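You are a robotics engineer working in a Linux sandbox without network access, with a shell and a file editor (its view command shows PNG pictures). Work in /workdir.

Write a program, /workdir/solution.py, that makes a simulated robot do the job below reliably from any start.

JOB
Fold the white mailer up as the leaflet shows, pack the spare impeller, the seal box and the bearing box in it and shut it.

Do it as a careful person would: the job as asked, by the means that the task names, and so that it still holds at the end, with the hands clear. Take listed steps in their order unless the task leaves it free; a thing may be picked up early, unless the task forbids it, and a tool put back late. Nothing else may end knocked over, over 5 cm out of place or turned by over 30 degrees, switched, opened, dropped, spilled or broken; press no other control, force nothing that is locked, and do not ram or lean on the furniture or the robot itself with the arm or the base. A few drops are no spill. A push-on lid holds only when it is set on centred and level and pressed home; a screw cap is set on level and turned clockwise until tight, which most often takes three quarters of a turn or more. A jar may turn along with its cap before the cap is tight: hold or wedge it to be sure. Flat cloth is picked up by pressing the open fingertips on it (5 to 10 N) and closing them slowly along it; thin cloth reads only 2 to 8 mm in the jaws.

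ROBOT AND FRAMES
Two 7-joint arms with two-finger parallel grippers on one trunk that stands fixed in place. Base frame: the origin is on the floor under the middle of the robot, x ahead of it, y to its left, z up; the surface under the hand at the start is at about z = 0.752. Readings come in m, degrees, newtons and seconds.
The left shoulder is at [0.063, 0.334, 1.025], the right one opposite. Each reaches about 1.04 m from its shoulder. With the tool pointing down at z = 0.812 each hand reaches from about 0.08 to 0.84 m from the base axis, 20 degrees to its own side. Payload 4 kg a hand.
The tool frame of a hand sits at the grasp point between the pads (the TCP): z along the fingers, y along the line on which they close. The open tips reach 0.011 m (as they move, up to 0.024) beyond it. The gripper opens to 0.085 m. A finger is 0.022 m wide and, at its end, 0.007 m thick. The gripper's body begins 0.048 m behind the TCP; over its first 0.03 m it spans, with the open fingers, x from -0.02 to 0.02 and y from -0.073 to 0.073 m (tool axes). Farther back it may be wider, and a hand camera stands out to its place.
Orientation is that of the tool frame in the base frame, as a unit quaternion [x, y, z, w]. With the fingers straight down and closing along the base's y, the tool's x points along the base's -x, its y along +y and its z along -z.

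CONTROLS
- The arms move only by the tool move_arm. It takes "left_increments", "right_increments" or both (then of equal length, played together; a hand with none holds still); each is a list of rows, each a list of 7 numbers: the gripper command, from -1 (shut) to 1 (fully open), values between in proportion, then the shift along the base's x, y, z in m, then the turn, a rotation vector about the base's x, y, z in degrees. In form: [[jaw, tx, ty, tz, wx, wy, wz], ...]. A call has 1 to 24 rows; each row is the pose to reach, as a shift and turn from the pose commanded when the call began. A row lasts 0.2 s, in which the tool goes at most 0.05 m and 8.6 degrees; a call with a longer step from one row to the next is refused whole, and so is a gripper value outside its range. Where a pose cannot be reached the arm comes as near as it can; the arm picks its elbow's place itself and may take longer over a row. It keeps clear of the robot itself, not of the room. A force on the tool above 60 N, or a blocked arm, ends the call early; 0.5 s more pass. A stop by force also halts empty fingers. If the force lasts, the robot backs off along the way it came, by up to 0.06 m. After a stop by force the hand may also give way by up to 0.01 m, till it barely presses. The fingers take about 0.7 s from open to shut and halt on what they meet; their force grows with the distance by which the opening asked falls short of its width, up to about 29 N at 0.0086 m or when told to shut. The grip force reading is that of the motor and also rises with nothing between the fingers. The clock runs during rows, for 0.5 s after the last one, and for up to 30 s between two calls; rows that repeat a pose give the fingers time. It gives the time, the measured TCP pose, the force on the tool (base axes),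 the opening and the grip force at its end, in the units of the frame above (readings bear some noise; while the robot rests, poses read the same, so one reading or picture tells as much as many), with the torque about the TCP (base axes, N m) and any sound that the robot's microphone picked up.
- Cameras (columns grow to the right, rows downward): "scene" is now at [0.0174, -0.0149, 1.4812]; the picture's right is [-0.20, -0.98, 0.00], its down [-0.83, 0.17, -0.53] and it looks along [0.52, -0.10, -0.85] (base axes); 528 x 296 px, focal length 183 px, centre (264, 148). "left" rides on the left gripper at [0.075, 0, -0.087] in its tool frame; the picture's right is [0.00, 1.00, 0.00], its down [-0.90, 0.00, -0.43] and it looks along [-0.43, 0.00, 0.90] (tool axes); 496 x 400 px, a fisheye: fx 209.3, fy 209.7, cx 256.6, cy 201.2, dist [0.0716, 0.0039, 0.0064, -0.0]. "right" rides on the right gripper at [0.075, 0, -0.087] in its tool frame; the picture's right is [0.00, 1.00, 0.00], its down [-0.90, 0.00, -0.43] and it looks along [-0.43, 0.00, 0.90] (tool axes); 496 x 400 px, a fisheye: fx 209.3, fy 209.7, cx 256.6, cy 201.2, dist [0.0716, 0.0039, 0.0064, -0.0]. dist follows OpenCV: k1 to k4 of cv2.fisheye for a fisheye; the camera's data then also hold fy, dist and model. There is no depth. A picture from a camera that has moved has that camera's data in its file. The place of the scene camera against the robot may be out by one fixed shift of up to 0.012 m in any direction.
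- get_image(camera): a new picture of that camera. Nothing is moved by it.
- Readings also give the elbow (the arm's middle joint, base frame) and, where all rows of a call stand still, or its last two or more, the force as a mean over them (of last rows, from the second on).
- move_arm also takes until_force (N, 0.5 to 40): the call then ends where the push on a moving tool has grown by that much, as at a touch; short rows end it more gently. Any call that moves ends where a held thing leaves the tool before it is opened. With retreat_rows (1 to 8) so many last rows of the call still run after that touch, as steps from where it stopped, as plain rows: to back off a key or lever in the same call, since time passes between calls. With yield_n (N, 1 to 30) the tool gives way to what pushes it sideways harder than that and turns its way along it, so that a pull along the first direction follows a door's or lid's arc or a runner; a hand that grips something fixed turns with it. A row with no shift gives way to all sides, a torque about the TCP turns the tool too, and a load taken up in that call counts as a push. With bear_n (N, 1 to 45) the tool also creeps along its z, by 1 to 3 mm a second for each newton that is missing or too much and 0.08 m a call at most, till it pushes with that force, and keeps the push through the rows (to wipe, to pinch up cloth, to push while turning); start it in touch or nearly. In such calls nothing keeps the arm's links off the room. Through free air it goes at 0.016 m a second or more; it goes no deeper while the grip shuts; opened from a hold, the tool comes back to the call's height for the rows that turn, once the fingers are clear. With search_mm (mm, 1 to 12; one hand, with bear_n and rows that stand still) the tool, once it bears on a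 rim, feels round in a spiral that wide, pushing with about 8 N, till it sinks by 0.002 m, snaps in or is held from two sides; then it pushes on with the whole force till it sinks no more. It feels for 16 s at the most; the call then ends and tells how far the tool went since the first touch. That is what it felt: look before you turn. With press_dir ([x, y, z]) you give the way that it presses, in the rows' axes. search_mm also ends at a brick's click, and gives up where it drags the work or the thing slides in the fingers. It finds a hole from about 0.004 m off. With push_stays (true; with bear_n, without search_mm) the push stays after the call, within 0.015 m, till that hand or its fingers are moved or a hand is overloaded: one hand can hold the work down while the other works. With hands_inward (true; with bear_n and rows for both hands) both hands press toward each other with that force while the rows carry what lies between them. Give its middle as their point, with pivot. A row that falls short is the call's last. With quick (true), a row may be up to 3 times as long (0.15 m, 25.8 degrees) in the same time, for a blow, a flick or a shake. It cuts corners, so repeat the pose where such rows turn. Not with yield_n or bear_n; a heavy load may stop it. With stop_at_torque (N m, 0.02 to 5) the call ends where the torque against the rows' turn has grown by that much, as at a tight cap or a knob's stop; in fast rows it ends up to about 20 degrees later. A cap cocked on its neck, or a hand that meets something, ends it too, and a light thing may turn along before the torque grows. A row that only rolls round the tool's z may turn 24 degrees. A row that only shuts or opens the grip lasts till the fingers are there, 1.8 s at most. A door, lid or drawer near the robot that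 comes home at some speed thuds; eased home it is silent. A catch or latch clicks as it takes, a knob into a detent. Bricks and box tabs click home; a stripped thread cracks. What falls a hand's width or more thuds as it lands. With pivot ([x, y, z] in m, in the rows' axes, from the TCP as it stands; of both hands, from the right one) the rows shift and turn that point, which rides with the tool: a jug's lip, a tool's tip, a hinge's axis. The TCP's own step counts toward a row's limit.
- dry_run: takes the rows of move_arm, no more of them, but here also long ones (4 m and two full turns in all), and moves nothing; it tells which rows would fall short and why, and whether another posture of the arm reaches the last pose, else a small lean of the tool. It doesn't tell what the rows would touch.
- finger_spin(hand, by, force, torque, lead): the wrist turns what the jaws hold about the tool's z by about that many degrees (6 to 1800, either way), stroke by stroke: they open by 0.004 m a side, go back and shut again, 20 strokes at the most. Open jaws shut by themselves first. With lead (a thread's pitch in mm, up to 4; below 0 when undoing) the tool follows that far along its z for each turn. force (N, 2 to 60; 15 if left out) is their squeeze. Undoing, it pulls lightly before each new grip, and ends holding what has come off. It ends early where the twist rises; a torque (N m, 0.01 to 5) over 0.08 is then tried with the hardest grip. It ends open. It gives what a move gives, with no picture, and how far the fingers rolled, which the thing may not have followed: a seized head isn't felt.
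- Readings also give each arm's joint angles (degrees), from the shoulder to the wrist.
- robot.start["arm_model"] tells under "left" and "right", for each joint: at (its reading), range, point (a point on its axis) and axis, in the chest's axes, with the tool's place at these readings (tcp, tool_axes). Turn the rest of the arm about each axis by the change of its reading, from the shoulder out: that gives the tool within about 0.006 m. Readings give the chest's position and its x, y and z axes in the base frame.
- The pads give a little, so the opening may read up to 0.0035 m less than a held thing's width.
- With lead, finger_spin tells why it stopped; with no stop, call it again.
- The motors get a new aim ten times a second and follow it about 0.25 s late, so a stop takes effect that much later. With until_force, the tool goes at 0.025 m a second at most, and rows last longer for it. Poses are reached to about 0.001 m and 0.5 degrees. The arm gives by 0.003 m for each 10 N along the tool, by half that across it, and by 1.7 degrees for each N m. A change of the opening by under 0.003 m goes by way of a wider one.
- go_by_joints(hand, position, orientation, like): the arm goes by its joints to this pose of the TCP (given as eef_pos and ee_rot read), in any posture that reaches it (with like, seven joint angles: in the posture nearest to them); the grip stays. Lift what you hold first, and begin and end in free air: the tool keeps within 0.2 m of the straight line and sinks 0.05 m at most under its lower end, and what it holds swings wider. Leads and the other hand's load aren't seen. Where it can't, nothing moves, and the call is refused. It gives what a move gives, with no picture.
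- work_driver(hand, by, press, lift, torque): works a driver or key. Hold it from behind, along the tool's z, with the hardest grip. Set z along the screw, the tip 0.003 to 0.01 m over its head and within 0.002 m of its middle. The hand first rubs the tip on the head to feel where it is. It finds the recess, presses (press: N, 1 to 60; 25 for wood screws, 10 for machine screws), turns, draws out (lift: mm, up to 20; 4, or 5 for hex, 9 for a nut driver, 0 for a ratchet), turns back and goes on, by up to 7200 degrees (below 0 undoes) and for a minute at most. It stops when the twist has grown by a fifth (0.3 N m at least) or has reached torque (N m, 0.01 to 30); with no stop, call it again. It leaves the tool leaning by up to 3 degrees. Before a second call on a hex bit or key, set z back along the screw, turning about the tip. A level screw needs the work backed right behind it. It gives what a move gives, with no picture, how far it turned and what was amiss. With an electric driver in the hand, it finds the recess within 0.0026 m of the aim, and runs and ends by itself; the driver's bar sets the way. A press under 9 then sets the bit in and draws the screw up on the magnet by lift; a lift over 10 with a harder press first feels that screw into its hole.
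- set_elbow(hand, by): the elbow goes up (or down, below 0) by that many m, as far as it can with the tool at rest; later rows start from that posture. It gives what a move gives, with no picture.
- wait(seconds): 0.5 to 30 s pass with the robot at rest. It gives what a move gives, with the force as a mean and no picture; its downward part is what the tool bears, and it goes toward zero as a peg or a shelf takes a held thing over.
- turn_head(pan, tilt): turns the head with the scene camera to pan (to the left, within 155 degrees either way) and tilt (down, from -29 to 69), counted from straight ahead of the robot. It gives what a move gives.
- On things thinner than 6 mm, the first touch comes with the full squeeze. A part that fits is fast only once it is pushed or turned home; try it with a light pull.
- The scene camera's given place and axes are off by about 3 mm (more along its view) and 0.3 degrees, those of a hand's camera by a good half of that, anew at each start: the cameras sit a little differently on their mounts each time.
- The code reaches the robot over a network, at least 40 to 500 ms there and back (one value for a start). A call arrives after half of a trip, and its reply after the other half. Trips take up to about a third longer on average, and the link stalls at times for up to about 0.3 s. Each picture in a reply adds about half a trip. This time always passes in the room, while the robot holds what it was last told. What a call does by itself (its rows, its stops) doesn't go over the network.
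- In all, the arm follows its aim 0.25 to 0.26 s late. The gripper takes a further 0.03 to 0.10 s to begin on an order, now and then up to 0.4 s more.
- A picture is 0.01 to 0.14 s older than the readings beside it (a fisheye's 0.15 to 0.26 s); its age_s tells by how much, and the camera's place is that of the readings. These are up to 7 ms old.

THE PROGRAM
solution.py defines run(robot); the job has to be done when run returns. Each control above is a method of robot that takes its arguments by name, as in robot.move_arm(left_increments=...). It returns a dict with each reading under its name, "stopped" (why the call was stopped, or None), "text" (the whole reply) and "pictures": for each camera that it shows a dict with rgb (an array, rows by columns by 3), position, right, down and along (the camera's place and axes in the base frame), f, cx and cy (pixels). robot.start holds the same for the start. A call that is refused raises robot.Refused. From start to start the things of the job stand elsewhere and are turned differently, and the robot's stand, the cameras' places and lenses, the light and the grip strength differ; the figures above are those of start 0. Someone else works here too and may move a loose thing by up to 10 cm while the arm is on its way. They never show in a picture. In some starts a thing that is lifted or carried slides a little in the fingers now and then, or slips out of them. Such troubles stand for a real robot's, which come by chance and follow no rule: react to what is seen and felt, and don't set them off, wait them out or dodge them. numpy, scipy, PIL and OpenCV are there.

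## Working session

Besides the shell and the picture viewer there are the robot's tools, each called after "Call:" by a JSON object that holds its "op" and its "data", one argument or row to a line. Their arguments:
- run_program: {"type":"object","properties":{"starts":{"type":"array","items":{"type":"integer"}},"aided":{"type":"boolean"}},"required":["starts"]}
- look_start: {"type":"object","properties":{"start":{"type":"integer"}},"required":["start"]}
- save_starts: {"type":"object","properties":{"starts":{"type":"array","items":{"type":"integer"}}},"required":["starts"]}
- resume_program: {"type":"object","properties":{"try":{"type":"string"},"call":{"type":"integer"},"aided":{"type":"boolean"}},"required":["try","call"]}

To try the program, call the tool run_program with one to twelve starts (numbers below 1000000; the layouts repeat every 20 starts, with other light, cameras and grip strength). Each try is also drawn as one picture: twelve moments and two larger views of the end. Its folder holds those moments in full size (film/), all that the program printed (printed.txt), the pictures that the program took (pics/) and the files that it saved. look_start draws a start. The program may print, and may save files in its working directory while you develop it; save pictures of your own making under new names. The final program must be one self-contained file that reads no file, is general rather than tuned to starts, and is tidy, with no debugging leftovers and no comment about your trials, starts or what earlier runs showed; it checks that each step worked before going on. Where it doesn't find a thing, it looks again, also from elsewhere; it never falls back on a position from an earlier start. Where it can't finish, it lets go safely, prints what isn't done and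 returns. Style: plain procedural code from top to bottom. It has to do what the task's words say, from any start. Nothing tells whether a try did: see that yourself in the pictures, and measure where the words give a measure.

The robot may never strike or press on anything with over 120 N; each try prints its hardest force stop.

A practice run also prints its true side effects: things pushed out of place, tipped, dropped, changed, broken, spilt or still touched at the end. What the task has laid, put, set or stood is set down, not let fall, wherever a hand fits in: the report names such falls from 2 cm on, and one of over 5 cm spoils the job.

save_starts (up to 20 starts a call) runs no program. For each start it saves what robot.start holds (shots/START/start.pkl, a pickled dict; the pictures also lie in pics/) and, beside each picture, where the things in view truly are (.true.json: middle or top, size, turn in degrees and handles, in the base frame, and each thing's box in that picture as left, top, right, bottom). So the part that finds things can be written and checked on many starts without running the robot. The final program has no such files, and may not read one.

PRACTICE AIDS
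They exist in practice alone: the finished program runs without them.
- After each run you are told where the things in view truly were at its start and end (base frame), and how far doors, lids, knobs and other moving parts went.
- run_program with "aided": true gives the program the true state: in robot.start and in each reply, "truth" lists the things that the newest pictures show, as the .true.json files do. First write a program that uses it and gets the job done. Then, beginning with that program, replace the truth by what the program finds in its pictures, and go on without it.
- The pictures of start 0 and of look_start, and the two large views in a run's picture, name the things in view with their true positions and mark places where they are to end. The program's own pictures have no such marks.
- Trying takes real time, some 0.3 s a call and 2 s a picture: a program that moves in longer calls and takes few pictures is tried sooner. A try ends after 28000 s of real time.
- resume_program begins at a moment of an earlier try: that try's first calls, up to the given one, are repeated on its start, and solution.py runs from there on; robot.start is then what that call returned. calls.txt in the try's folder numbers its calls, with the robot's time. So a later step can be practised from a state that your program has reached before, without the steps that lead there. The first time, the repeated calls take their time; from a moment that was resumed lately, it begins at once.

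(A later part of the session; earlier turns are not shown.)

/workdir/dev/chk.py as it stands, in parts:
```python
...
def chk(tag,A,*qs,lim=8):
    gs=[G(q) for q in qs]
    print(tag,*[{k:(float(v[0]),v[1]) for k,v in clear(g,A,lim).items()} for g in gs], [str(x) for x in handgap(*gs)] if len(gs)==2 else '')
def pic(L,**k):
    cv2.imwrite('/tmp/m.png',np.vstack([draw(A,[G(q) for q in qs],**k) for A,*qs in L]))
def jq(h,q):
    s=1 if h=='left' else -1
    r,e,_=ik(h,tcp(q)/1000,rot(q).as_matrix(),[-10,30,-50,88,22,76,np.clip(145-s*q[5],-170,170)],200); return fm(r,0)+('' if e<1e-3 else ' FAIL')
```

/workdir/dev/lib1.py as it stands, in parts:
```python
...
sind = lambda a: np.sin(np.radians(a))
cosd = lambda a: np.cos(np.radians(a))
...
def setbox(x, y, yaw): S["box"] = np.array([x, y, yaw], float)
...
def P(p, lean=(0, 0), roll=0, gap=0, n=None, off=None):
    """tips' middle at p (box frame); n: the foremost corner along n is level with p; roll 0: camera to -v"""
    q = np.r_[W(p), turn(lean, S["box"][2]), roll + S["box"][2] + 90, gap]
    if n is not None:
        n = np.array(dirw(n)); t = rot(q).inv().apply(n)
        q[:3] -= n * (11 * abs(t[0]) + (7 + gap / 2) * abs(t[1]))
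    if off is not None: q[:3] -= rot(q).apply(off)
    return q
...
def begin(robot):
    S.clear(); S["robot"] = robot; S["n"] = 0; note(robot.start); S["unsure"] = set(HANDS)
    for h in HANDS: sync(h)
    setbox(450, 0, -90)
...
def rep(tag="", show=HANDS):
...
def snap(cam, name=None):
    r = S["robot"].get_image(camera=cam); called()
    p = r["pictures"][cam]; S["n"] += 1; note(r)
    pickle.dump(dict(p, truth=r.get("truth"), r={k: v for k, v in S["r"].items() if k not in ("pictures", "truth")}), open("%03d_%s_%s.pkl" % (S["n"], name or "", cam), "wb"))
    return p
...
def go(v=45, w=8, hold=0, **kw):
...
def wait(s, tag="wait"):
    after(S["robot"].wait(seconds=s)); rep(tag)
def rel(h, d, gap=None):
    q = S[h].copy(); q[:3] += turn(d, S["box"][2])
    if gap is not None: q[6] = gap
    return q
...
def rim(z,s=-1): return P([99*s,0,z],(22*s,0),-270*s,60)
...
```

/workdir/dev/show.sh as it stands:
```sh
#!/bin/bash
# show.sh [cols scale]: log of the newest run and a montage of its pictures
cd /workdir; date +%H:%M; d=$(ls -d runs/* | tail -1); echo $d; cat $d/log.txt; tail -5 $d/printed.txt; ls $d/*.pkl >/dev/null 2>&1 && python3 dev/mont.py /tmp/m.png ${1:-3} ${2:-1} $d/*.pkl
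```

```bash
cd /workdir && cat dev/model.py dev/chk.py dev/cam.py dev/mont.py; ls runs | tail -5; ls runs/035_start14 runs/035_start14/pics | head -50; cat shots/14/pics/*scene*.true.json 2>/dev/null | head -120
```

```text
import numpy as np, pickle, cv2
from scipy.spatial.transform import Rotation as Rot
AM = pickle.load(open('/workdir/shots/0/start.pkl','rb'))['arm_model']
CHEST = np.array([0,0,1.0247])
def fk(h, q):
    m=AM[h]; R=np.eye(3); t=np.zeros(3); pts=[]; axs=[]
    for i in range(7):
        p=np.array(m['point'][i]); a=np.array(m['axis'][i]); a=a/np.linalg.norm(a)
        pts.append(R@p+t+CHEST); axs.append(R@a)
        Ri=Rot.from_rotvec(a*np.radians(q[i]-m['at'][i])).as_matrix()
        t=R@(p-Ri@p)+t; R=R@Ri
    return R@np.array(m['tcp'])+t+CHEST, R@np.array(m['tool_axes']).T, np.array(pts), np.array(axs)
def ik(h,p,R,q0,it=60):
    q=np.array(q0,float); rng=np.array(AM[h]['range'])
    for _ in range(it):
        P,M,pts,ax=fk(h,q)
        e=np.r_[p-P,0.3*Rot.from_matrix(R@M.T).as_rotvec()]
        if np.linalg.norm(e)<1e-4: break
        J=np.vstack([np.cross(ax,P-pts).T,0.3*ax.T])
        dq=np.degrees(J.T@np.linalg.solve(J@J.T+1e-4*np.eye(6),e))
        q=np.clip(q+dq*min(1,10/np.abs(dq).max()),rng[:,0],rng[:,1])
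    return q,np.linalg.norm(e),pts

# gripper as boxes (tool frame, mm): (centre, half sizes, rotation about x)
def link(a,b,hw,hx):
    a=np.array(a,float);b=np.array(b,float);d=b-a;L=np.linalg.norm(d);z=np.array([0,d[0],d[1]])/L
    x=np.array([1.,0,0]); return (np.r_[0,(a+b)/2],np.array([hx,hw,L/2+hw*0.5]),np.c_[x,np.cross(z,x),z])
def gripper(gap):
    B={}; I=np.eye(3)
    dy=gap/2-5.0; dz=np.sqrt(57.1**2-dy**2); ang=np.arctan2(37.6,43)-np.arctan2(dy,dz)
    for s,n in((1,'+'),(-1,'-')):
        k=np.array([30.6,54.9-138.6]); of=k+np.array([31.5*np.cos(ang)+4.1*np.sin(ang),31.5*np.sin(ang)-4.1*np.cos(ang)])
        inf=k+[dy,dz]; ik_=np.array([12.7,61.4-138.6]); ij=ik_+[dy,dz]; pad=inf+[-22,32.4]
        m=lambda p:(s*p[0],p[1])
        B['pad'+n]=(np.array([0,s*(gap/2+3.5),pad[1]]),np.array([11,3.5,18.75]),I)
        B['fin'+n]=link(m(inf),m(ij+[2,5]),6,13.5)
        B['out'+n]=link(m(of),m(inf),5.5,13.5)
        B['okn'+n]=link(m(k),m(of),6,11)
        B['ikn'+n]=link(m(ik_),m(ij),6,19.5)
    B['palm']=(np.array([0,0,-80.]),np.array([15,30,20.]),I)
    B['base']=(np.array([0,0,-130.]),np.array([37.5,37.5,32.]),I)
    B['wrist']=(np.array([0,0,-230.]),np.array([40,40,70.]),I)
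    B['cam']=(np.array([81,0,-100.]),np.array([13,13,11.]),Rot.from_euler('y',-25.5,degrees=True).as_matrix())
    B['box']=(np.array([-44,0,-101.]),np.array([13,18,19.]),I)
    B['vis']=(np.array([55,0,-153.]),np.array([22,45,12.]),I)
    return B
def place(B,p,R): return {n:(p+R@c,h,R@M) for n,(c,h,M) in B.items()}
def boxdist(b,P):
    c,h,M=b; q=np.abs((P-c)@M)-h
    return np.linalg.norm(np.maximum(q,0),axis=-1)+np.minimum(q.max(-1),0)
def corners(b):
    c,h,M=b; return np.array([c+M@(h*[i,j,k]) for i in(-1,1) for j in(-1,1) for k in(-1,1)])
def edgepts(b,n=9):
    C=corners(b); out=[]
    for i in range(8):
        for k in (1,2,4):
            if not i&k: out.append(np.linspace(C[i],C[i|k],n))
    return np.vstack(out)

def mir(P): return [(-u,v) for u,v in P][::-1]
EAR=[(90,55),(134,55),(138,59),(138,109),(113,122.5),(90,124)]
WING=[(81.5,127.5),(100,131),(118,141),(135,155),(148.5,170),(148.5,196),(81.5,219.5)]
PAN={'floor':(None,None,None,[(-93.3,-51.4),(93.3,-51.4),(93.3,51.4),(-93.3,51.4)]),
 'fw':('floor',(0,-51.4),(-1,0),[(-90,-126),(90,-126),(90,-51.4),(-90,-51.4)]),
 'bw':('floor',(0,51.4),(1,0),[(-90,51.4),(90,51.4),(90,125.8),(-90,125.8)]),
 'lid':('bw',(0,125.8),(1,0),[(-82.5,125.8),(82.5,125.8),(82.5,225.5),(-82.5,225.5)]),
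 'tf':('lid',(0,225.5),(1,0),[(-78,225.5),(78,225.5),(78,275),(72,289),(58,295),(-58,295),(-72,289),(-78,275)])}
for s,n in((1,'r'),(-1,'l')):
    f=(lambda P:P) if s>0 else mir
    PAN[n+'be']=('bw',(90*s,0),(0,-s),f(EAR)); PAN[n+'fe']=('fw',(90*s,0),(0,-s),f([(u,-v) for u,v in EAR]))
    PAN[n+'ow']=('floor',(93.4*s,0),(0,-s),f([(93.4,-53.5),(168,-53.5),(168,53.5),(93.4,53.5)]))
    PAN[n+'wt']=(n+'ow',(168*s,0),(0,-s),f([(168,-49),(175,-49),(175,49),(168,49)]))
    PAN[n+'iw']=(n+'wt',(175*s,0),(0,-s),f([(175,-49),(248.5,-46),(248.5,46),(175,49)]))
    PAN[n+'lw']=('lid',(81.5*s,0),(0,-s),f(WING))
def frames(A):
    F={}
    for n,(par,piv,ax,poly) in PAN.items():
        if par is None: F[n]=(np.eye(3),np.array([0,0,1.35])); continue
        R,t=F[par]; p=np.r_[piv,0.]; Ri=Rot.from_rotvec(np.r_[ax,0.]*np.radians(A.get(n,0))).as_matrix()
        F[n]=(R@Ri,R@(p-Ri@p)+t)
    return F
def _samp(poly,d=3):
    P=np.array(poly,np.float32); out=[np.linspace(P[i],P[(i+1)%len(P)],int(np.linalg.norm(P[i]-P[(i+1)%len(P)])/1.5)+2) for i in range(len(P))]
    g=np.array([(u,v) for u in np.arange(P[:,0].min(),P[:,0].max(),d) for v in np.arange(P[:,1].min(),P[:,1].max(),d) if cv2.pointPolygonTest(P,(float(u),float(v)),False)>0])
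    Q=np.vstack(out+[g]); return np.c_[Q,np.zeros(len(Q))]
SAMP={n:_samp(v[3]) for n,v in PAN.items()}
def cardpts(A):
    F=frames(A); return {n:SAMP[n]@F[n][0].T+F[n][1] for n in PAN}
def clear(G,A,lim=8):
    out={}
    for n,P in cardpts(A).items():
        for k,b in G.items():
            d=boxdist(b,P).min()-1.35
            if d<lim and d<out.get(n,(99,))[0]: out[n]=(round(d,1),k)
    d,k=min((corners(b)[:,2].min(),k) for k,b in G.items())
    if d<lim: out['table']=(round(d,1),k)
    return out
def handgap(G1,G2):
    return min((round(min(boxdist(b,edgepts(a)).min(),boxdist(a,edgepts(b)).min()),1),k,l) for k,a in G1.items() for l,b in G2.items())
def draw(A,Gs,views=((0,0),(90,0),(0,90),(-35,30)),size=400,sc=0.85,centre=(0,20,90)):
    F=frames(A); ims=[]
    polys=[(np.c_[np.array(v[3]),np.zeros(len(v[3]))]@F[n][0].T+F[n][1],(235,235,235)) for n,v in PAN.items()]
    for G,col in zip(Gs,((200,120,60),(60,120,220))):
        for b in G.values():
            C=corners(b)
            for f in((0,1,3,2),(4,5,7,6),(0,1,5,4),(2,3,7,6),(0,2,6,4),(1,3,7,5)): polys.append((C[list(f)],col))
    for az,el in views:
        M=(Rot.from_euler('x',el,degrees=True)*Rot.from_euler('z',-az,degrees=True)).as_matrix()
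        im=np.full((size,size,3),(90,140,90),np.uint8); zb=np.full((size,size),1e9); yy,xx=np.mgrid[:size,:size]
        for P,col in polys:
            Q=(P-centre)@M.T; q=np.c_[size/2+Q[:,0]*sc,size/2-Q[:,2]*sc,Q[:,1]]
            n=np.cross(q[1]-q[0],q[2]-q[0]); n/=np.linalg.norm(n)+1e-9
            m=np.zeros((size,size),np.uint8); pi=np.round(q[:,:2]).astype(np.int32); cv2.fillPoly(m,[pi],1); cv2.polylines(m,[pi],True,2)
            z=np.clip(q[0,2]-(n[0]*(xx-q[0,0])+n[1]*(yy-q[0,1]))/(n[2] if abs(n[2])>1e-3 else 1e-3),q[:,2].min(),q[:,2].max())-(m==2)*1.0
            k=(m>0)&(z<zb); zb[k]=z[k]; im[k]=np.array(col)*(0.55+0.45*abs(n[2])); im[k&(m==2)]=(20,20,20)
        ims.append(im)
    return np.hstack(ims)
import builtins
exec(open('/workdir/dev/lib1.py').read()); print=builtins.print
from model import gripper, place, clear, handgap, draw, ik, fk, frames
setbox(450,0,-90)
def G(q): return place(gripper(q[6]), Binv(tcp(q)), (Rot.from_euler('z',-S['box'][2],degrees=True)*rot(q)).as_matrix())
def chk(tag,A,*qs,lim=8):
    gs=[G(q) for q in qs]
    print(tag,*[{k:(float(v[0]),v[1]) for k,v in clear(g,A,lim).items()} for g in gs], [str(x) for x in handgap(*gs)] if len(gs)==2 else '')
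def pic(L,**k):
    cv2.imwrite('/tmp/m.png',np.vstack([draw(A,[G(q) for q in qs],**k) for A,*qs in L]))
def jq(h,q):
    s=1 if h=='left' else -1
    r,e,_=ik(h,tcp(q)/1000,rot(q).as_matrix(),[-10,30,-50,88,22,76,np.clip(145-s*q[5],-170,170)],200); return fm(r,0)+('' if e<1e-3 else ' FAIL')
import numpy as np, cv2, pickle
def project(pic, P):
    d = np.asarray(P, float) - pic["position"]
    x, y, z = d @ pic["right"], d @ pic["down"], d @ pic["along"]
    if "dist" in pic:
        r = np.hypot(x, y) + 1e-9
        t = np.arctan2(r, z)
        k = pic["dist"]
        td = t * (1 + k[0] * t**2 + k[1] * t**4 + k[2] * t**6 + k[3] * t**8)
        return np.stack([pic["cx"] + pic["f"] * td * x / r, pic["cy"] + pic["fy"] * td * y / r], -1)
    z = np.maximum(z, 1e-6)
    return np.stack([pic["cx"] + pic["f"] * x / z, pic["cy"] + pic["f"] * y / z], -1)
def ortho(pic, c, yaw, z, u0,u1,v0,v1,res):
    a=np.radians(yaw); U=np.array([np.cos(a),np.sin(a),0]); V=np.array([-np.sin(a),np.cos(a),0])
    uu,vv=np.meshgrid(np.arange(u0,u1,res),np.arange(v1,v0,-res))
    P=np.array([c[0],c[1],z])+uu[...,None]*U+vv[...,None]*V
    q=project(pic,P).astype(np.float32)
    return cv2.remap(pic["rgb"],q[...,0],q[...,1],cv2.INTER_CUBIC)
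import sys, pickle, glob
from PIL import Image, ImageDraw
def load(f):
    return Image.fromarray(pickle.load(open(f,'rb'))['rgb']) if f.endswith('pkl') else Image.open(f).convert('RGB')
out, cols, sc = sys.argv[1], int(sys.argv[2]), float(sys.argv[3])
fs = sys.argv[4:]
ims=[load(f) for f in fs]
ims=[i.resize((int(i.width*sc),int(i.height*sc)),Image.LANCZOS) for i in ims]
w=max(i.width for i in ims); h=max(i.height for i in ims)
W=Image.new('RGB',(w*min(cols,len(ims)),h*((len(ims)+cols-1)//cols)))
for k,i in enumerate(ims):
    ImageDraw.Draw(i).text((3,3),fs[k].split('/')[-1],fill=(255,255,0))
    W.paste(i,((k%cols)*w,(k//cols)*h))
W.save(out)
031_start14
032_start14
033_start14
034_start14
035_start14
runs/035_start14:
001__scene.pkl
002__scene.pkl
003__left.pkl
004__left.pkl
005__left.pkl
006__scene.pkl
007__right.pkl
calls.txt
film
film.png
full.txt
log.txt
pics
printed.txt
solution.py

runs/035_start14/pics:
245_scene.json
245_scene.png
251_scene.json
251_scene.png
257_left.json
257_left.png
260_left.json
260_left.png
263_left.json
263_left.png
277_scene.json
277_scene.png
278_right.json
278_right.png
{"time_s": 0.0, "things": [{"name": "white mailer", "centre": [0.436, -0.028, 0.753], "size": [0.186, 0.103, 0.003], "yaw": -81.0, "tilt": 0, "foot_top_z": [0.752, 0.755], "box": [275, 114, 332, 144]}, {"name": "spare impeller", "centre": [0.352, 0.368, 0.76], "size": [0.056, 0.056, 0.016], "yaw": 37.0, "tilt": 0, "foot_top_z": [0.752, 0.768], "box": [176, 119, 193, 135]}, {"name": "white mailer inside", "top": [0.44, -0.027, 0.755], "size": [0.142, 0.076], "yaw": -81.0}, {"name": "seal box", "centre": [0.596, -0.29, 0.76], "size": [0.056, 0.042, 0.016], "yaw": -121.0, "tilt": 0, "foot_top_z": [0.752, 0.768], "box": [373, 95, 394, 113]}, {"name": "bearing box", "centre":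 [0.35, -0.283, 0.76], "size": [0.044, 0.044, 0.016], "yaw": 121.0, "tilt": 0, "foot_top_z": [0.752, 0.768], "box": [370, 157, 391, 176]}, {"name": "white mailer right inner wall", "centre": [0.469, -0.237, 0.753], "handles": [[0.474, -0.266, 0.753]], "moves": "turns", "axis": [-0.99, -0.16, 0.0], "pivot": [0.464, -0.201, 0.753], "now": 0.0, "shut_open": [90.0, 0.0], "box": [354, 119, 379, 145]}, {"name": "white mailer right wall top", "centre": [0.463, -0.197, 0.753], "moves": "turns", "axis": [-0.99, -0.16, 0.0], "pivot": [0.462, -0.194, 0.753], "now": 0.0, "shut_open": [90.0, 0.0], "box": [352, 119, 356, 145]}, {"name": "white mailer right outer wall", "centre": [0.457, -0.157, 0.753], "moves": "turns", "axis": [-0.99, -0.16, 0.0], "pivot": [0.451, -0.12, 0.753], "now": -0.0, "shut_open": [90.0, 0.0], "box": [330, 117, 355, 146]}, {"name": "white mailer right back ear", "centre": [0.54, -0.125, 0.753], "handles": [[0.539, -0.142, 0.753]], "moves": "turns", "axis": [-0.99, -0.16, 0.0], "pivot": [0.539, -0.103, 0.753], "now": 0.0, "shut_open": [90.0, 0.0], "box": [328, 100, 342, 117]}, {"name": "white mailer left wall top", "centre": [0.409, 0.142, 0.753], "moves": "turns", "axis": [0.99, 0.16, 0.0], "pivot": [0.41, 0.139, 0.753], "now": 0.0, "shut_open": [90.0, 0.0], "box": [251, 114, 255, 139]}, {"name": "white mailer left inner wall", "centre": [0.403, 0.181, 0.753], "handles": [[0.399, 0.211, 0.753]], "moves": "turns", "axis": [0.99, 0.16, 0.0], "pivot": [0.409, 0.145, 0.753], "now": 0.0, "shut_open": [90.0, 0.0], "box": [229, 113, 253, 139]}, {"name": "white mailer left outer wall", "centre": [0.416, 0.102, 0.753], "moves": "turns", "axis": [0.99, 0.16, 0.0], "pivot": [0.422, 0.064, 0.753], "now": -0.0, "shut_open": [90.0, 0.0], "box": [252, 113, 276, 141]}, {"name":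 "white mailer right front ear", "centre": [0.367, -0.153, 0.753], "handles": [[0.374, -0.169, 0.753]], "moves": "turns", "axis": [-0.99, -0.16, 0.0], "pivot": [0.362, -0.131, 0.753], "now": -0.0, "shut_open": [90.0, 0.0], "box": [331, 145, 347, 165]}, {"name": "white mailer left back ear", "centre": [0.505, 0.097, 0.753], "handles": [[0.499, 0.113, 0.753]], "moves": "turns", "axis": [0.99, 0.16, 0.0], "pivot": [0.511, 0.075, 0.753], "now": 0.0, "shut_open": [90.0, 0.0], "box": [264, 98, 278, 114]}, {"name": "white mailer right lid wing", "centre": [0.626, -0.109, 0.753], "handles": [[0.64, -0.137, 0.753]], "moves": "turns", "axis": [-0.99, -0.16, 0.0], "pivot": [0.622, -0.081, 0.753], "now": 0.0, "shut_open": [90.0, 0.0], "box": [325, 80, 343, 99]}, {"name": "white mailer left front ear", "centre": [0.332, 0.07, 0.753], "handles": [[0.333, 0.087, 0.753]], "moves": "turns", "axis": [0.99, 0.16, 0.0], "pivot": [0.334, 0.047, 0.753], "now": -0.0, "shut_open": [90.0, 0.0], "box": [261, 141, 276, 161]}]}
```

View /workdir/start0/pics/000_scene.png

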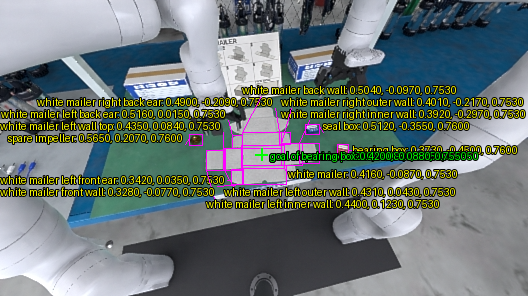

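```bash
cd /workdir && bash dev/show.sh 3 1; cat runs/035_start14/printed.txt | tail -40
```

```text
18:23
runs/035_start14
press   L(-98,1,75)F(-1,-3,22)g62.0 R(6,52,212)F(-0,0,0)g50.2 | (-1,-0,2) y-91 t0 bw=91 fw=90 liw=97 llw=89 lwt=83 riw=96 rlw=88 row=90 rwt=84 tf=-1 #3
pinch   L(-98,1,75)F(-0,-3,26)g62.3 R(6,52,212)F(1,-0,1)g2.8 | (-1,-0,2) y-91 t0 bw=90 fw=90 liw=97 llw=89 lwt=83 lid=-1 riw=96 rlw=88 row=90 rwt=84 #4
(97, 25) L(-99,1,75)F(0,-2,25)g62.3 R(5,52,210)F(1,-2,1)g3.2 | (-1,-0,2) y-91 t0 bw=85 fw=90 liw=97 llw=89 lwt=83 lid=3 riw=96 rlw=88 row=90 rwt=84 tf=19 #5
(108, 55) L(-98,1,75)F(0,-2,25)g62.3 R(6,61,202)F(2,-2,5)g2.8 | (-1,-0,2) y-91 t0 bw=82 fw=90 liw=97 llw=89 lwt=83 lid=-5 riw=96 rlw=88 row=90 rwt=84 tf=49 #6
(120, 85) L(-98,1,75)F(-1,-3,25)g62.3 R(6,72,187)F(1,-1,7)g2.8 | (-1,-0,1) y-91 t0 bw=82 fw=90 liw=97 llw=89 lwt=83 lid=-16 riw=96 rlw=88 row=90 rwt=84 tf=79 #7
(128, 105) L(-98,1,75)F(1,-2,24)g62.3 R(6,81,174)F(0,1,7)g3.3 | (-1,-0,1) y-91 t0 bw=82 fw=90 liw=97 llw=89 lwt=83 lid=-24 riw=96 rlw=88 row=90 rwt=84 tf=100 #8
(132, 115) L(-98,1,75)F(-1,-2,26)g62.3 R(5,86,166)F(0,1,8)g3.3 | (-1,-0,1) y-91 t0 bw=82 fw=90 liw=97 llw=89 lwt=83 lid=-28 riw=96 rlw=88 row=90 rwt=84 tf=110 #9
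(120, 90) L(-98,1,75)F(-0,-2,24)g62.3 R(5,71,184)F(-0,1,4)g3.3 | (-1,-0,1) y-91 t0 bw=82 fw=90 liw=97 llw=89 lwt=83 lid=-17 riw=96 rlw=88 row=90 rwt=84 tf=86 #11
(105, 68) L(-98,1,75)F(-0,-2,25)g62.3 R(5,49,196)F(-2,1,2)g3.3 | (-1,-0,1) y-91 t0 bw=82 fw=90 liw=97 llw=89 lwt=83 lid=-2 riw=96 rlw=88 row=90 rwt=84 tf=63 #12
open    L(-98,1,75)F(-0,-2,25)g62.3 R(6,49,195)F(0,-0,1)g40.2 | (-1,-0,2) y-91 t0 bw=82 fw=90 liw=97 llw=89 lwt=83 lid=-7 riw=96 rlw=88 row=90 rwt=84 tf=56 #13
out     L(-98,1,75)F(-1,-2,25)g62.3 R(23,-1,233)F(0,-0,-0)g40.2 | (-1,-0,1) y-91 t0 bw=82 fw=90 liw=97 llw=89 lwt=83 lid=-7 riw=96 rlw=88 row=90 rwt=84 tf=56 #14
over    L(-98,1,75)F(-0,-2,25)g62.3 R(-25,51,261)F(1,-0,1) | (-1,-0,2) y-91 t0 bw=82 fw=90 liw=97 llw=89 lwt=83 lid=-7 riw=96 rlw=88 row=90 rwt=84 tf=56 #15
(102, 62) L(-98,1,75)F(-1,-2,24)g62.3 R(-24,45,209)F(0,-1,1) | (-1,-0,1) y-91 t0 bw=82 fw=90 liw=97 llw=89 lwt=83 lid=-12 riw=96 rlw=88 row=90 rwt=84 tf=76 #17
(95, 72) L(-98,1,75)F(-1,-3,26)g62.3 R(-24,23,200)F(0,0,-0) | (-1,-0,1) y-91 t0 bw=82 fw=90 liw=97 llw=89 lwt=83 lid=-4 riw=96 rlw=88 row=90 rwt=84 tf=81 #18
(85, 88) L(-98,1,75)F(-0,-2,25)g62.3 R(-24,-2,177)F(-0,-0,2) | (-1,-0,1) y-91 t0 bw=82 fw=90 liw=97 llw=89 lwt=83 lid=7 riw=96 rlw=88 row=90 rwt=84 tf=92 #19
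(75, 102) L(-98,1,75)F(-1,-2,25)g62.3 R(-24,-16,159)F(0,-0,2) | (-1,-0,1) y-91 t0 bw=84 fw=90 liw=97 llw=89 lwt=83 lid=14 riw=96 rlw=88 row=90 rwt=84 tf=101 #20
(66, 114) L(-98,1,75)F(-0,-2,25)g62.3 R(-24,-24,142)F(-0,-1,3) | (-1,-0,1) y-91 t0 bw=89 fw=90 liw=97 llw=89 lwt=83 lid=14 riw=96 rlw=88 row=90 rwt=84 tf=115 #21
(56, 118) L(-98,1,75)F(-1,-3,25)g62.3 R(-25,-32,125)F(1,-0,0) | (-1,-0,2) y-91 t0 bw=89 fw=90 liw=97 llw=89 low=90 lwt=83 riw=96 rlw=88 rwt=84 tf=63 #23
(46, 118) L(-98,1,75)F(-0,-3,24)g62.3 R(-24,-39,110)F(0,-0,-0) | (-1,-0,1) y-91 t0 bw=89 fw=90 liw=97 llw=89 low=90 lwt=83 lid=1 rfe=90 rlw=88 rwt=84 tf=64 #24
(40, 118) L(-98,1,75)F(-0,-2,25)g62.3 R(-24,-43,100)F(0,0,1) | (-1,-0,1) y-91 t0 bw=89 fw=90 liw=97 llw=89 low=90 lwt=83 lid=1 rfe=90 rlw=88 rwt=84 tf=73 #26
(35, 117) L(-98,1,75)F(-0,-3,25)g62.3 R(-25,-45,91)F(0,-0,1) | (-1,-0,1) y-91 t0 bw=89 fw=90 liw=97 llw=89 low=90 lwt=83 lid=1 rfe=90 rlw=88 rwt=84 tf=80 #27
off     L(-98,1,75)F(-1,-3,25)g62.3 R(-14,12,155)F(-0,0,-1) | (-1,1,1) y-91 t0 bw=83 fw=90 liw=97 llw=89 low=90 lwt=83 lid=-4 riw=96 rlw=88 rwt=83 tf=59 #29
g30     L(-98,1,75)F(-2,-3,25)g62.3 R(-14,-14,124)F(-1,1,0) | (-1,1,1) y-91 t0 bw=83 fw=90 liw=97 llw=89 low=90 lwt=83 lid=-2 riw=96 rlw=88 rwt=83 tf=58 #30
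g20     L(-98,1,75)F(-0,-2,24)g62.3 R(-14,-21,110)F(-1,0,0) | (-1,1,1) y-91 t0 bw=83 fw=90 liw=97 llw=89 low=90 lwt=83 lid=-2 riw=96 rlw=88 rwt=83 tf=66 #31
g10     L(-98,1,75)F(-0,-3,25)g62.3 R(-14,-26,95)F(-0,-1,1) | (-1,1,1) y-91 t0 bw=83 fw=90 liw=97 llw=89 low=90 lwt=83 lid=-2 riw=96 rlw=88 rwt=83 tf=80 #32
g3      L(-98,1,75)F(-1,-3,25)g62.3 R(-15,-27,84)F(0,-0,1) | (-1,1,1) y-91 t0 bw=83 fw=90 liw=97 llw=89 low=90 lwt=83 lid=-2 riw=96 rlw=88 rwt=83 tf=90 #33
g0      L(-98,1,75)F(-0,-3,25)g62.3 R(-15,-28,79)F(-1,-1,1) | (-1,1,1) y-91 t0 bw=83 fw=90 liw=97 llw=89 low=90 lwt=83 lid=-1 riw=96 rlw=88 rwt=83 tf=93 #34
press   L(-98,1,75)F(-1,-3,24)g62.3 R(-15,-28,64)F(-0,-1,2) | (-1,1,1) y-91 t0 bw=83 fw=90 liw=97 llw=89 low=90 lwt=83 rfe=90 riw=96 rwt=83 tf=107 #35
wait    L(-98,1,75)F(-1,-2,25)g62.3 R(-15,-28,50)F(-0,-1,2) | (-1,1,1) y-91 t0 bw=82 fw=90 liw=96 llw=89 low=90 lwt=83 lid=2 rfe=90 riw=96 rwt=83 tf=122 #36
rel     L(-98,2,75)F(-0,-2,25)g62.3 R(-13,-28,84)F(0,0,1) | (-1,1,1) y-91 t0 bw=82 fw=90 liw=96 llw=89 low=90 lwt=83 lid=1 riw=96 rlw=88 rwt=83 tf=87 #37
   STOP stopped in row 1 (left hand): the held thing left the tool; the commanded pose is now the measured one
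   resync left 17 (4,31,-12,110,-26,38,-83)
wait    L(-200,0,200)F(0,0,0) R(200,1,200)F(0,-1,0) | (-1,1,1) y-91 t0 liw=96 llw=89 low=90 lwt=83 lid=1 rfe=90 riw=96 rlw=88 row=90 rwt=83 tf=71 #40
```

View /tmp/m.png

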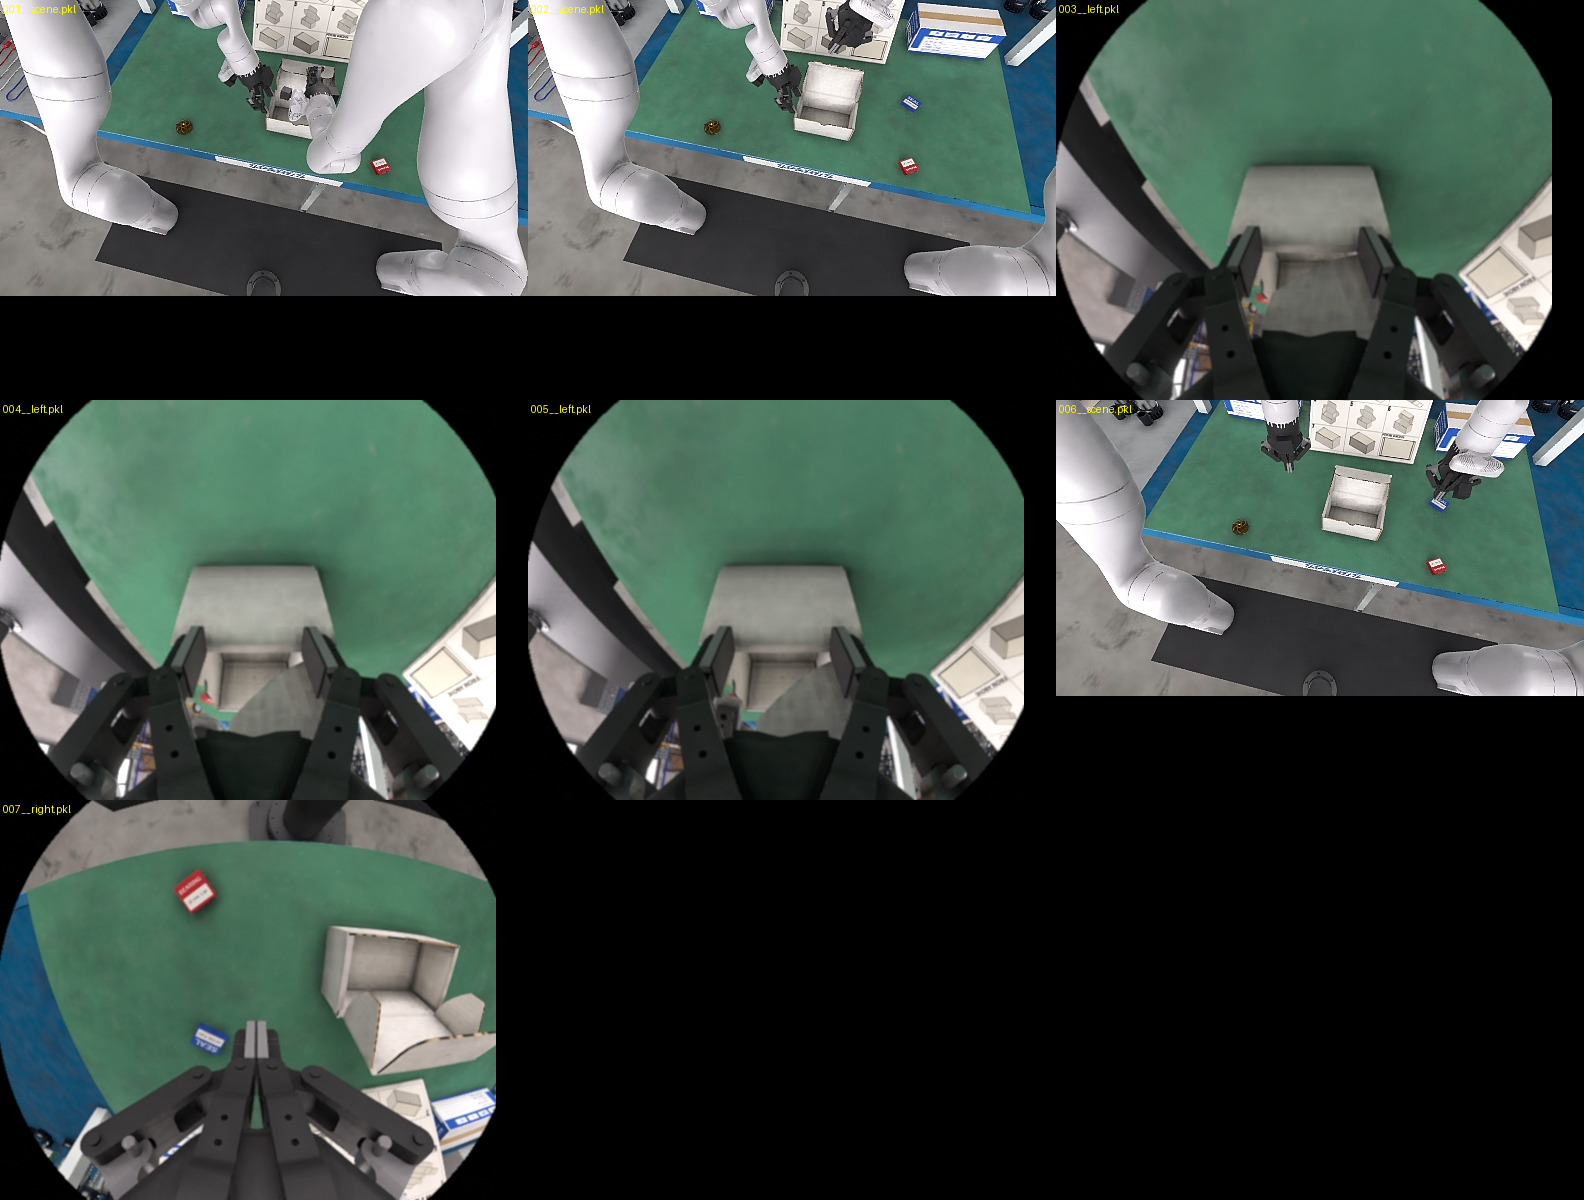

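```bash
cd /workdir && cat > dev/e14.py <<'EOF'
def straddle(g,t,slack=0,r=40,lam=0,u=10,le=8):
    A=np.array([51.4-99.7*cosd(g),76+99.7*sind(g)]); e=g-t
    m2=np.array([sind(e),cosd(e)]); m1=np.array([sind(g),cosd(g)]); y=np.array([cosd(lam),-sind(lam)])
    C=A+r*np.array([-cosd(e),sind(e)])+1.35*m2+7*y*np.clip(0.5+(m2@y)*3,0,1)
    gap=min(85,(1.35-(C-A)@m1)/(y@m1)+slack); c=C+y*gap/2
    return P([u,c[0],c[1]+11*sind(le)],(le,lam),-90,gap)
def lidpush(g,r,gap,lam=0,u=10,le=8,dz=0):
    y=np.array([cosd(lam),-sind(lam)])
    c=np.array([51.4-r*cosd(g),76+r*sind(g)])+(1.35+dz)*np.array([sind(g),cosd(g)])-y*gap/2
    return P([u,c[0],c[1]+11*sind(le)],(le,lam),-90,gap)
SEQ=((102,62,80),(95,75,45),(86,90,20),(78,100,5),(68,108,0,40,0),(58,115,0,40,-4),(50,119,0,40,-8),(44,119,0,40,-12),(38,118,0,40,-15),(32,115,0,40,-18))
def main(robot):
    begin(robot); setbox(456,0,-91)
    go(right=[P([10,60,270],(8,0),-90,85),P([10,85,235],(8,0),-90,85)]); rep("over")
    for a in SEQ:
        go(right=straddle(*a),v=12); rep(str(a[:2]))
        if a[0] in(78,50,32): snap("left")
    snap("scene")
    for a in ((31,62,60,-15),(27,66,70,-10),(20,70,70,-5),(12,72,70,0),(6,74,70,0),(2,75,70,0),(0,75,70,0),(-2,75,70,0)):
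        go(right=lidpush(*a),v=8); rep("g%d"%a[0])
    snap("scene"); wait(3)
    go(right=rel("right",[0,0,50])); rep("up"); snap("left"); wait(10); snap("scene")
EOF
cat > /tmp/c.py <<'EOF'
import sys; sys.path.insert(0,'/workdir/dev')
from chk import *
import chk as C
exec(open('/workdir/dev/e14.py').read())
A0=dict(fw=90,bw=90,rbe=90,lbe=90,rfe=90,lfe=90,row=90,low=90,rwt=90,lwt=90,riw=90,liw=90,rlw=89,llw=89)
L=[]
for a in SEQ:
    A=dict(A0,lid=90-a[0],tf=a[1]); q=straddle(*a); chk(str(a)+' g%.0f'%q[6]+jq('right',q),A,rim(77),q); L.append((A,rim(77),q))
for a in ((31,62,60,-15),(12,72,70,0),(0,75,70,0)):
    A=dict(A0,lid=90-a[0],tf=90+a[0]/2); q=lidpush(*a); chk(str(a),A,rim(77),q); L.append((A,rim(77),q))
pic([L[0],L[3],L[7],L[-1]],views=((0,0),(90,0),(-35,30)),size=330,sc=0.7,centre=(0,20,150))
EOF
python3 /tmp/c.py
```

```text
(102, 62, 80) g85(8,44,-45,68,25,73,41) {'lbe': (5.8, 'pad+'), 'lfe': (5.8, 'pad-'), 'low': (1.8, 'pad-'), 'lwt': (1.8, 'pad-'), 'liw': (4.4, 'pad+'), 'llw': (6.1, 'pad+')} {'tf': (1.1, 'pad-')} ['87.4', 'box', 'pad-']
(95, 75, 45) g78(7,42,-45,74,24,69,39) {'tf': (4.6, 'box'), 'lbe': (5.8, 'pad+'), 'lfe': (5.8, 'pad-'), 'low': (1.8, 'pad-'), 'lwt': (1.8, 'pad-'), 'liw': (4.4, 'pad+'), 'llw': (5.7, 'pad+')} {'tf': (0.9, 'pad-')} ['78.6', 'wrist', 'cam']
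(86, 90, 20) g59(7,39,-46,82,24,64,36) {'lbe': (5.8, 'pad+'), 'lfe': (5.8, 'pad-'), 'low': (1.8, 'pad-'), 'lwt': (1.8, 'pad-'), 'liw': (4.4, 'pad+'), 'llw': (5.6, 'pad+')} {'tf': (0.2, 'pad-')} ['72.6', 'box', 'cam']
(78, 100, 5) g47(7,38,-46,86,24,61,34) {'lbe': (5.8, 'pad+'), 'lfe': (5.8, 'pad-'), 'low': (1.8, 'pad-'), 'lwt': (1.8, 'pad-'), 'liw': (4.4, 'pad+'), 'llw': (5.7, 'pad+')} {'lid': (5.0, 'pad+'), 'tf': (0.4, 'pad-')} ['62.5', 'box', 'cam']
(68, 108, 0, 40, 0) g43(7,38,-45,90,24,58,33) {'lbe': (5.8, 'pad+'), 'lfe': (5.8, 'pad-'), 'low': (1.8, 'pad-'), 'lwt': (1.8, 'pad-'), 'liw': (4.4, 'pad+'), 'llw': (5.8, 'pad+')} {'lid': (0.3, 'pad+'), 'tf': (0.4, 'pad-')} ['50.7', 'box', 'cam']
(58, 115, 0, 40, -4) g43(9,36,-44,96,28,50,28) {'lbe': (5.8, 'pad+'), 'lfe': (5.8, 'pad-'), 'low': (1.8, 'pad-'), 'lwt': (1.8, 'pad-'), 'liw': (4.4, 'pad+'), 'llw': (4.8, 'pad-')} {'lid': (0.5, 'pad+'), 'tf': (0.3, 'pad-')} ['41.2', 'box', 'cam']
(50, 119, 0, 40, -8) g44(12,34,-41,101,32,44,23) {'lbe': (5.8, 'pad+'), 'lfe': (5.8, 'pad-'), 'low': (1.8, 'pad-'), 'lwt': (1.8, 'pad-'), 'liw': (4.4, 'pad+'), 'llw': (4.9, 'pad-')} {'lid': (0.8, 'pad+'), 'tf': (0.2, 'pad-')} ['36.9', 'box', 'cam']
(44, 119, 0, 40, -12) g45(15,32,-38,106,36,39,17) {'lid': (7.2, 'pad+'), 'lbe': (5.8, 'pad+'), 'lfe': (5.8, 'pad-'), 'low': (1.8, 'pad-'), 'lwt': (1.8, 'pad-'), 'liw': (4.4, 'pad+'), 'llw': (5.0, 'pad-')} {'lid': (0.4, 'pad+'), 'tf': (0.1, 'pad-')} ['34.8', 'box', 'cam']
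(38, 118, 0, 40, -15) g47(19,31,-34,110,41,34,11) {'lid': (6.4, 'pad+'), 'lbe': (5.8, 'pad+'), 'lfe': (5.8, 'pad-'), 'low': (1.8, 'pad-'), 'lwt': (1.8, 'pad-'), 'liw': (4.4, 'pad+'), 'llw': (5.1, 'pad-')} {'lid': (0.4, 'pad+'), 'tf': (-0.0, 'pad-')} ['33.4', 'box', 'cam']
(32, 115, 0, 40, -18) g50(24,30,-29,113,47,30,3) {'lid': (5.7, 'pad+'), 'lbe': (5.8, 'pad+'), 'lfe': (5.8, 'pad-'), 'low': (1.8, 'pad-'), 'lwt': (1.8, 'pad-'), 'liw': (4.4, 'pad+'), 'llw': (5.3, 'pad-')} {'lid': (0.7, 'pad+'), 'tf': (-0.1, 'pad-')} ['34.3', 'box', 'cam']
(31, 62, 60, -15) {'lid': (5.6, 'pad+'), 'lbe': (5.8, 'pad+'), 'lfe': (5.8, 'pad-'), 'low': (1.8, 'pad-'), 'lwt': (1.8, 'pad-'), 'liw': (4.4, 'pad+'), 'llw': (5.3, 'pad-')} {'lid': (0.7, 'pad+')} ['40.2', 'box', 'cam']
(12, 72, 70, 0) {'lid': (5.0, 'pad+'), 'lbe': (5.8, 'pad+'), 'lfe': (5.8, 'pad-'), 'low': (1.8, 'pad-'), 'lwt': (1.8, 'pad-'), 'liw': (4.4, 'pad+'), 'llw': (5.7, 'pad-')} {'lid': (0.6, 'pad+')} ['33.4', 'box', 'cam']
(0, 75, 70, 0) {'lid': (7.0, 'pad-'), 'lbe': (5.8, 'pad+'), 'lfe': (5.8, 'pad-'), 'low': (1.8, 'pad-'), 'lwt': (1.8, 'pad-'), 'liw': (4.4, 'pad+'), 'llw': (7.8, 'pad-')} {'lid': (0.6, 'pad+')} ['33.8', 'box', 'cam']
```

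View /tmp/m.png

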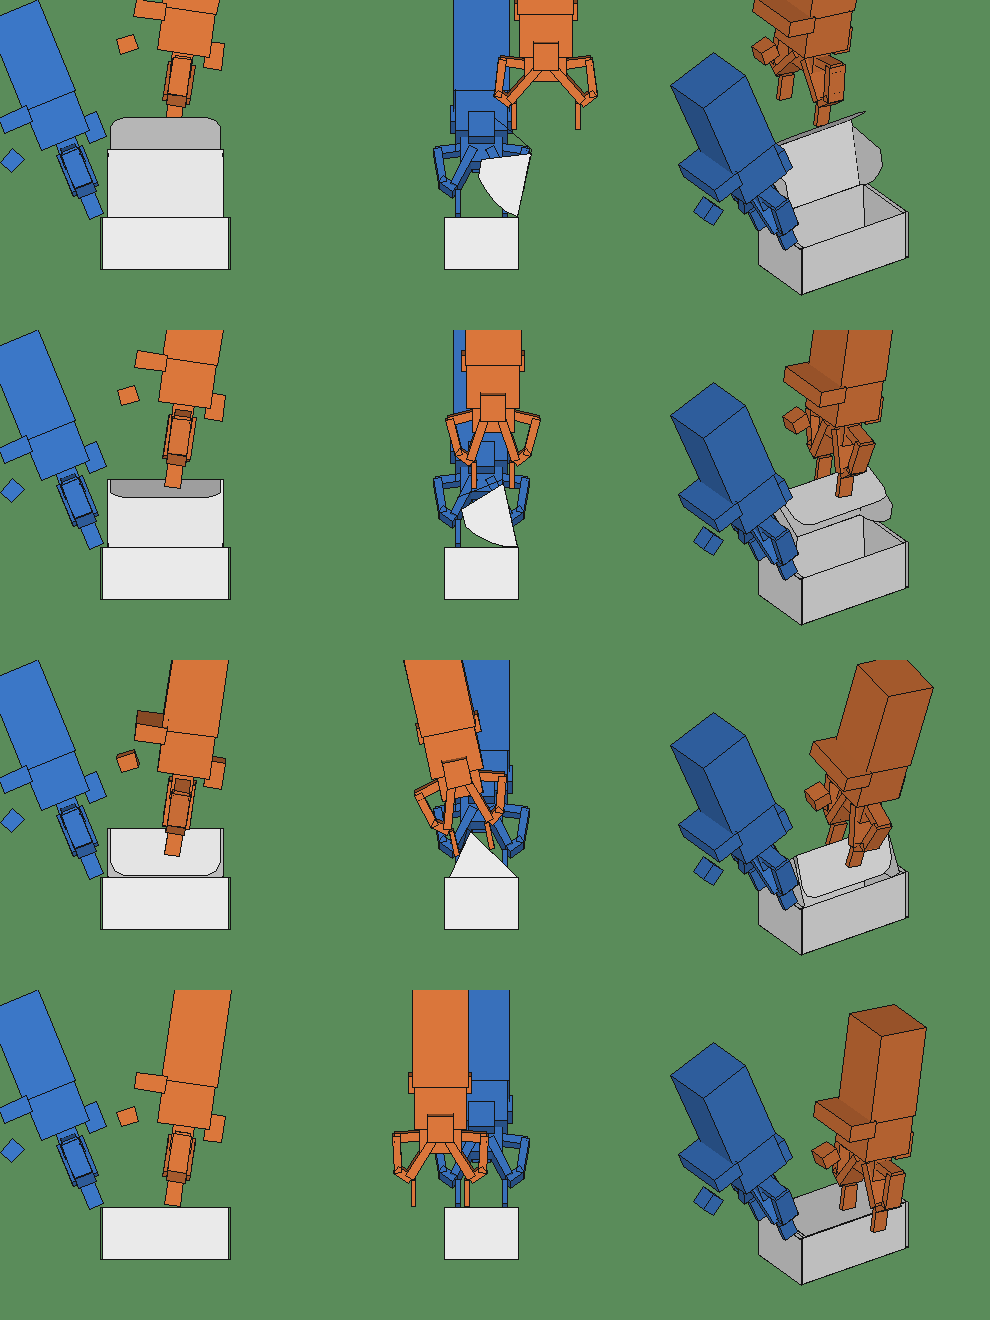

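```bash
cd /workdir && cat > dev/e14.py <<'EOF'
def straddle(g,t,gap,r=None,lam=0,u=10,le=8):
    A=np.array([51.4-99.7*cosd(g),76+99.7*sind(g)]); e=g-t
    m2=np.array([sind(e),cosd(e)]); m1=np.array([sind(g),cosd(g)]); y=np.array([cosd(lam),-sind(lam)]); d=np.array([-cosd(e),sind(e)])
    C=1.35*m2+7*y*np.clip(0.5+(m2@y)*3,0,1)
    if r is None: r=(1.35-(C+gap*y)@m1)/(d@m1)
    c=A+C+r*d+y*gap/2
    return P([u,c[0],c[1]+11*sind(le)],(le,lam),-90,gap)
def lidpush(g,r,gap,lam=0,u=10,le=8,dz=0):
    y=np.array([cosd(lam),-sind(lam)])
    c=np.array([51.4-r*cosd(g),76+r*sind(g)])+(1.35+dz)*np.array([sind(g),cosd(g)])-y*gap/2
    return P([u,c[0],c[1]+11*sind(le)],(le,lam),-90,gap)
SEQ=((102,62,85,40),(95,75,75,40),(86,90,58,40),(78,100,44,40),(68,108,44),(58,115,44,None,-4),(50,119,44,None,-7),(44,120,44,None,-10),(38,119,44,None,-13),(32,116,44,None,-15))
def main(robot):
    begin(robot); setbox(456,0,-91)
    go(right=[P([10,60,270],(8,0),-90,85),P([10,85,235],(8,0),-90,85)]); rep("over")
    for a in SEQ:
        go(right=straddle(*a),v=12); rep(str(a[:2]))
        if a[0] in(78,50,32): snap("left")
    snap("scene")
    for a in ((31,62,70,-15),(27,66,70,-10),(20,70,70,-5),(12,72,70,0),(6,74,70,0),(2,75,70,0),(0,75,70,0),(-2,75,70,0)):
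        go(right=lidpush(*a),v=8); rep("g%d"%a[0])
    snap("scene"); wait(3)
    go(right=rel("right",[0,0,50])); rep("up"); snap("left"); wait(10); snap("scene")
EOF
cat dev/lib1.py dev/e14.py > solution.py
```

```text
(no output)
```

Call:
{"op": "resume_program", "data": {
  "try": "035_start14",
  "call": 206,
  "aided": true
}}

```text
start 14: the program ran to its end; ended at 407 s after 8 calls; force stops 0; side effects: kit mailer flap is still touched; kit mailer left side is still touched; kit mailer left roll is still touched; picture: runs/036_start14/film.png
truly, at the start (base frame, m): white mailer middle [0.436, -0.028, 0.753], turned -81.0 degrees; spare impeller middle [0.352, 0.368, 0.76], turned 37.0 degrees; white mailer inside top [0.44, -0.027, 0.755], turned -81.0 degrees; seal box middle [0.596, -0.29, 0.76], turned -121.0 degrees; bearing box middle [0.35, -0.283, 0.76], turned 121.0 degrees; white mailer right inner wall middle [0.469, -0.237, 0.753], turned to 0.0 degrees (shut 90.0, open 0.0); white mailer right wall top middle [0.463, -0.197, 0.753], turned to 0.0 degrees (shut 90.0, open 0.0); white mailer right outer wall middle [0.457, -0.157, 0.753], turned to -0.0 degrees (shut 90.0, open 0.0); white mailer right back ear middle [0.54, -0.125, 0.753], turned to 0.0 degrees (shut 90.0, open 0.0); white mailer left wall top middle [0.409, 0.142, 0.753], turned to 0.0 degrees (shut 90.0, open 0.0); white mailer left inner wall middle [0.403, 0.181, 0.753], turned to 0.0 degrees (shut 90.0, open 0.0); white mailer left outer wall middle [0.416, 0.102, 0.753], turned to -0.0 degrees (shut 90.0, open 0.0); white mailer right front ear middle [0.367, -0.153, 0.753], turned to -0.0 degrees (shut 90.0, open 0.0); white mailer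 left back ear middle [0.505, 0.097, 0.753], turned to 0.0 degrees (shut 90.0, open 0.0); white mailer right lid wing middle [0.626, -0.109, 0.753], turned to 0.0 degrees (shut 90.0, open 0.0); white mailer left front ear middle [0.332, 0.07, 0.753], turned to -0.0 degrees (shut 90.0, open 0.0)
truly, at the end (base frame, m): white mailer middle [0.456, 0.001, 0.753], turned -91.0 degrees; spare impeller middle [0.352, 0.368, 0.76], turned 37.0 degrees; white mailer inside top [0.46, 0.001, 0.755], turned -91.0 degrees; seal box middle [0.596, -0.29, 0.76], turned -121.0 degrees; bearing box middle [0.35, -0.283, 0.76], turned 121.0 degrees; white mailer tuck flap middle [0.467, 0.001, 0.927], turned to 78.0 degrees (shut 90.0, open 0.0); white mailer left wall top middle [0.458, 0.09, 0.829], turned to 82.8 degrees (shut 90.0, open 0.0); white mailer left lid wing middle [0.484, 0.083, 0.871], turned to 88.8 degrees (shut 90.0, open 0.0); white mailer left outer wall middle [0.458, 0.094, 0.791], turned to 90.3 degrees (shut 90.0, open 0.0); white mailer left inner wall middle [0.458, 0.087, 0.793], turned to 96.6 degrees (shut 90.0, open 0.0); white mailer left back ear middle [0.492, 0.09, 0.792], turned to 89.9 degrees (shut 90.0, open 0.0); white mailer lid middle [0.509, 0.0, 0.877], turned to 17.7 degrees (shut 90.0, open 0.0); white mailer right lid wing middle [0.481, -0.082, 0.871], turned to 88.4 degrees (shut 90.0, open 0.0); white mailer front wall middle [0.405, 0.002, 0.791], turned to 90.0 degrees (shut 90.0, open 0.0); white mailer back wall middle [0.513, 0.0, 0.791], turned to 82.3 degrees (shut 90.0, open 0.0); white mailer right wall top middle [0.455, -0.089, 0.829], turned to 83.5 degrees (shut 90.0, open 0.0)
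truly, parts that move: white mailer right inner wall turns from 90 (shut) to 0 (open) degrees: 0 at the start, 0 to 95.9 on the way, 95.9 at the end; white mailer right wall top turns from 90 (shut) to 0 (open) degrees: 0 at the start, 0 to 83.7 on the way, 83.5 at the end; white mailer right outer wall turns from 90 (shut) to 0 (open) degrees: -0 at the start, -0 to 89.7 on the way, 89.7 at the end; white mailer right back ear turns from 90 (shut) to 0 (open) degrees: 0 at the start, 0 to 0 on the way, 0 at the end; white mailer left wall top turns from 90 (shut) to 0 (open) degrees: 0 at the start, 0 to 82.8 on the way, 82.8 at the end; white mailer left inner wall turns from 90 (shut) to 0 (open) degrees: 0 at the start, 0 to 96.6 on the way, 96.6 at the end; white mailer left outer wall turns from 90 (shut) to 0 (open) degrees: -0 at the start, -0 to 90.3 on the way, 90.3 at the end; white mailer right front ear turns from 90 (shut) to 0 (open) degrees: -0 at the start, -0 to -0 on the way, -0 at the end
```

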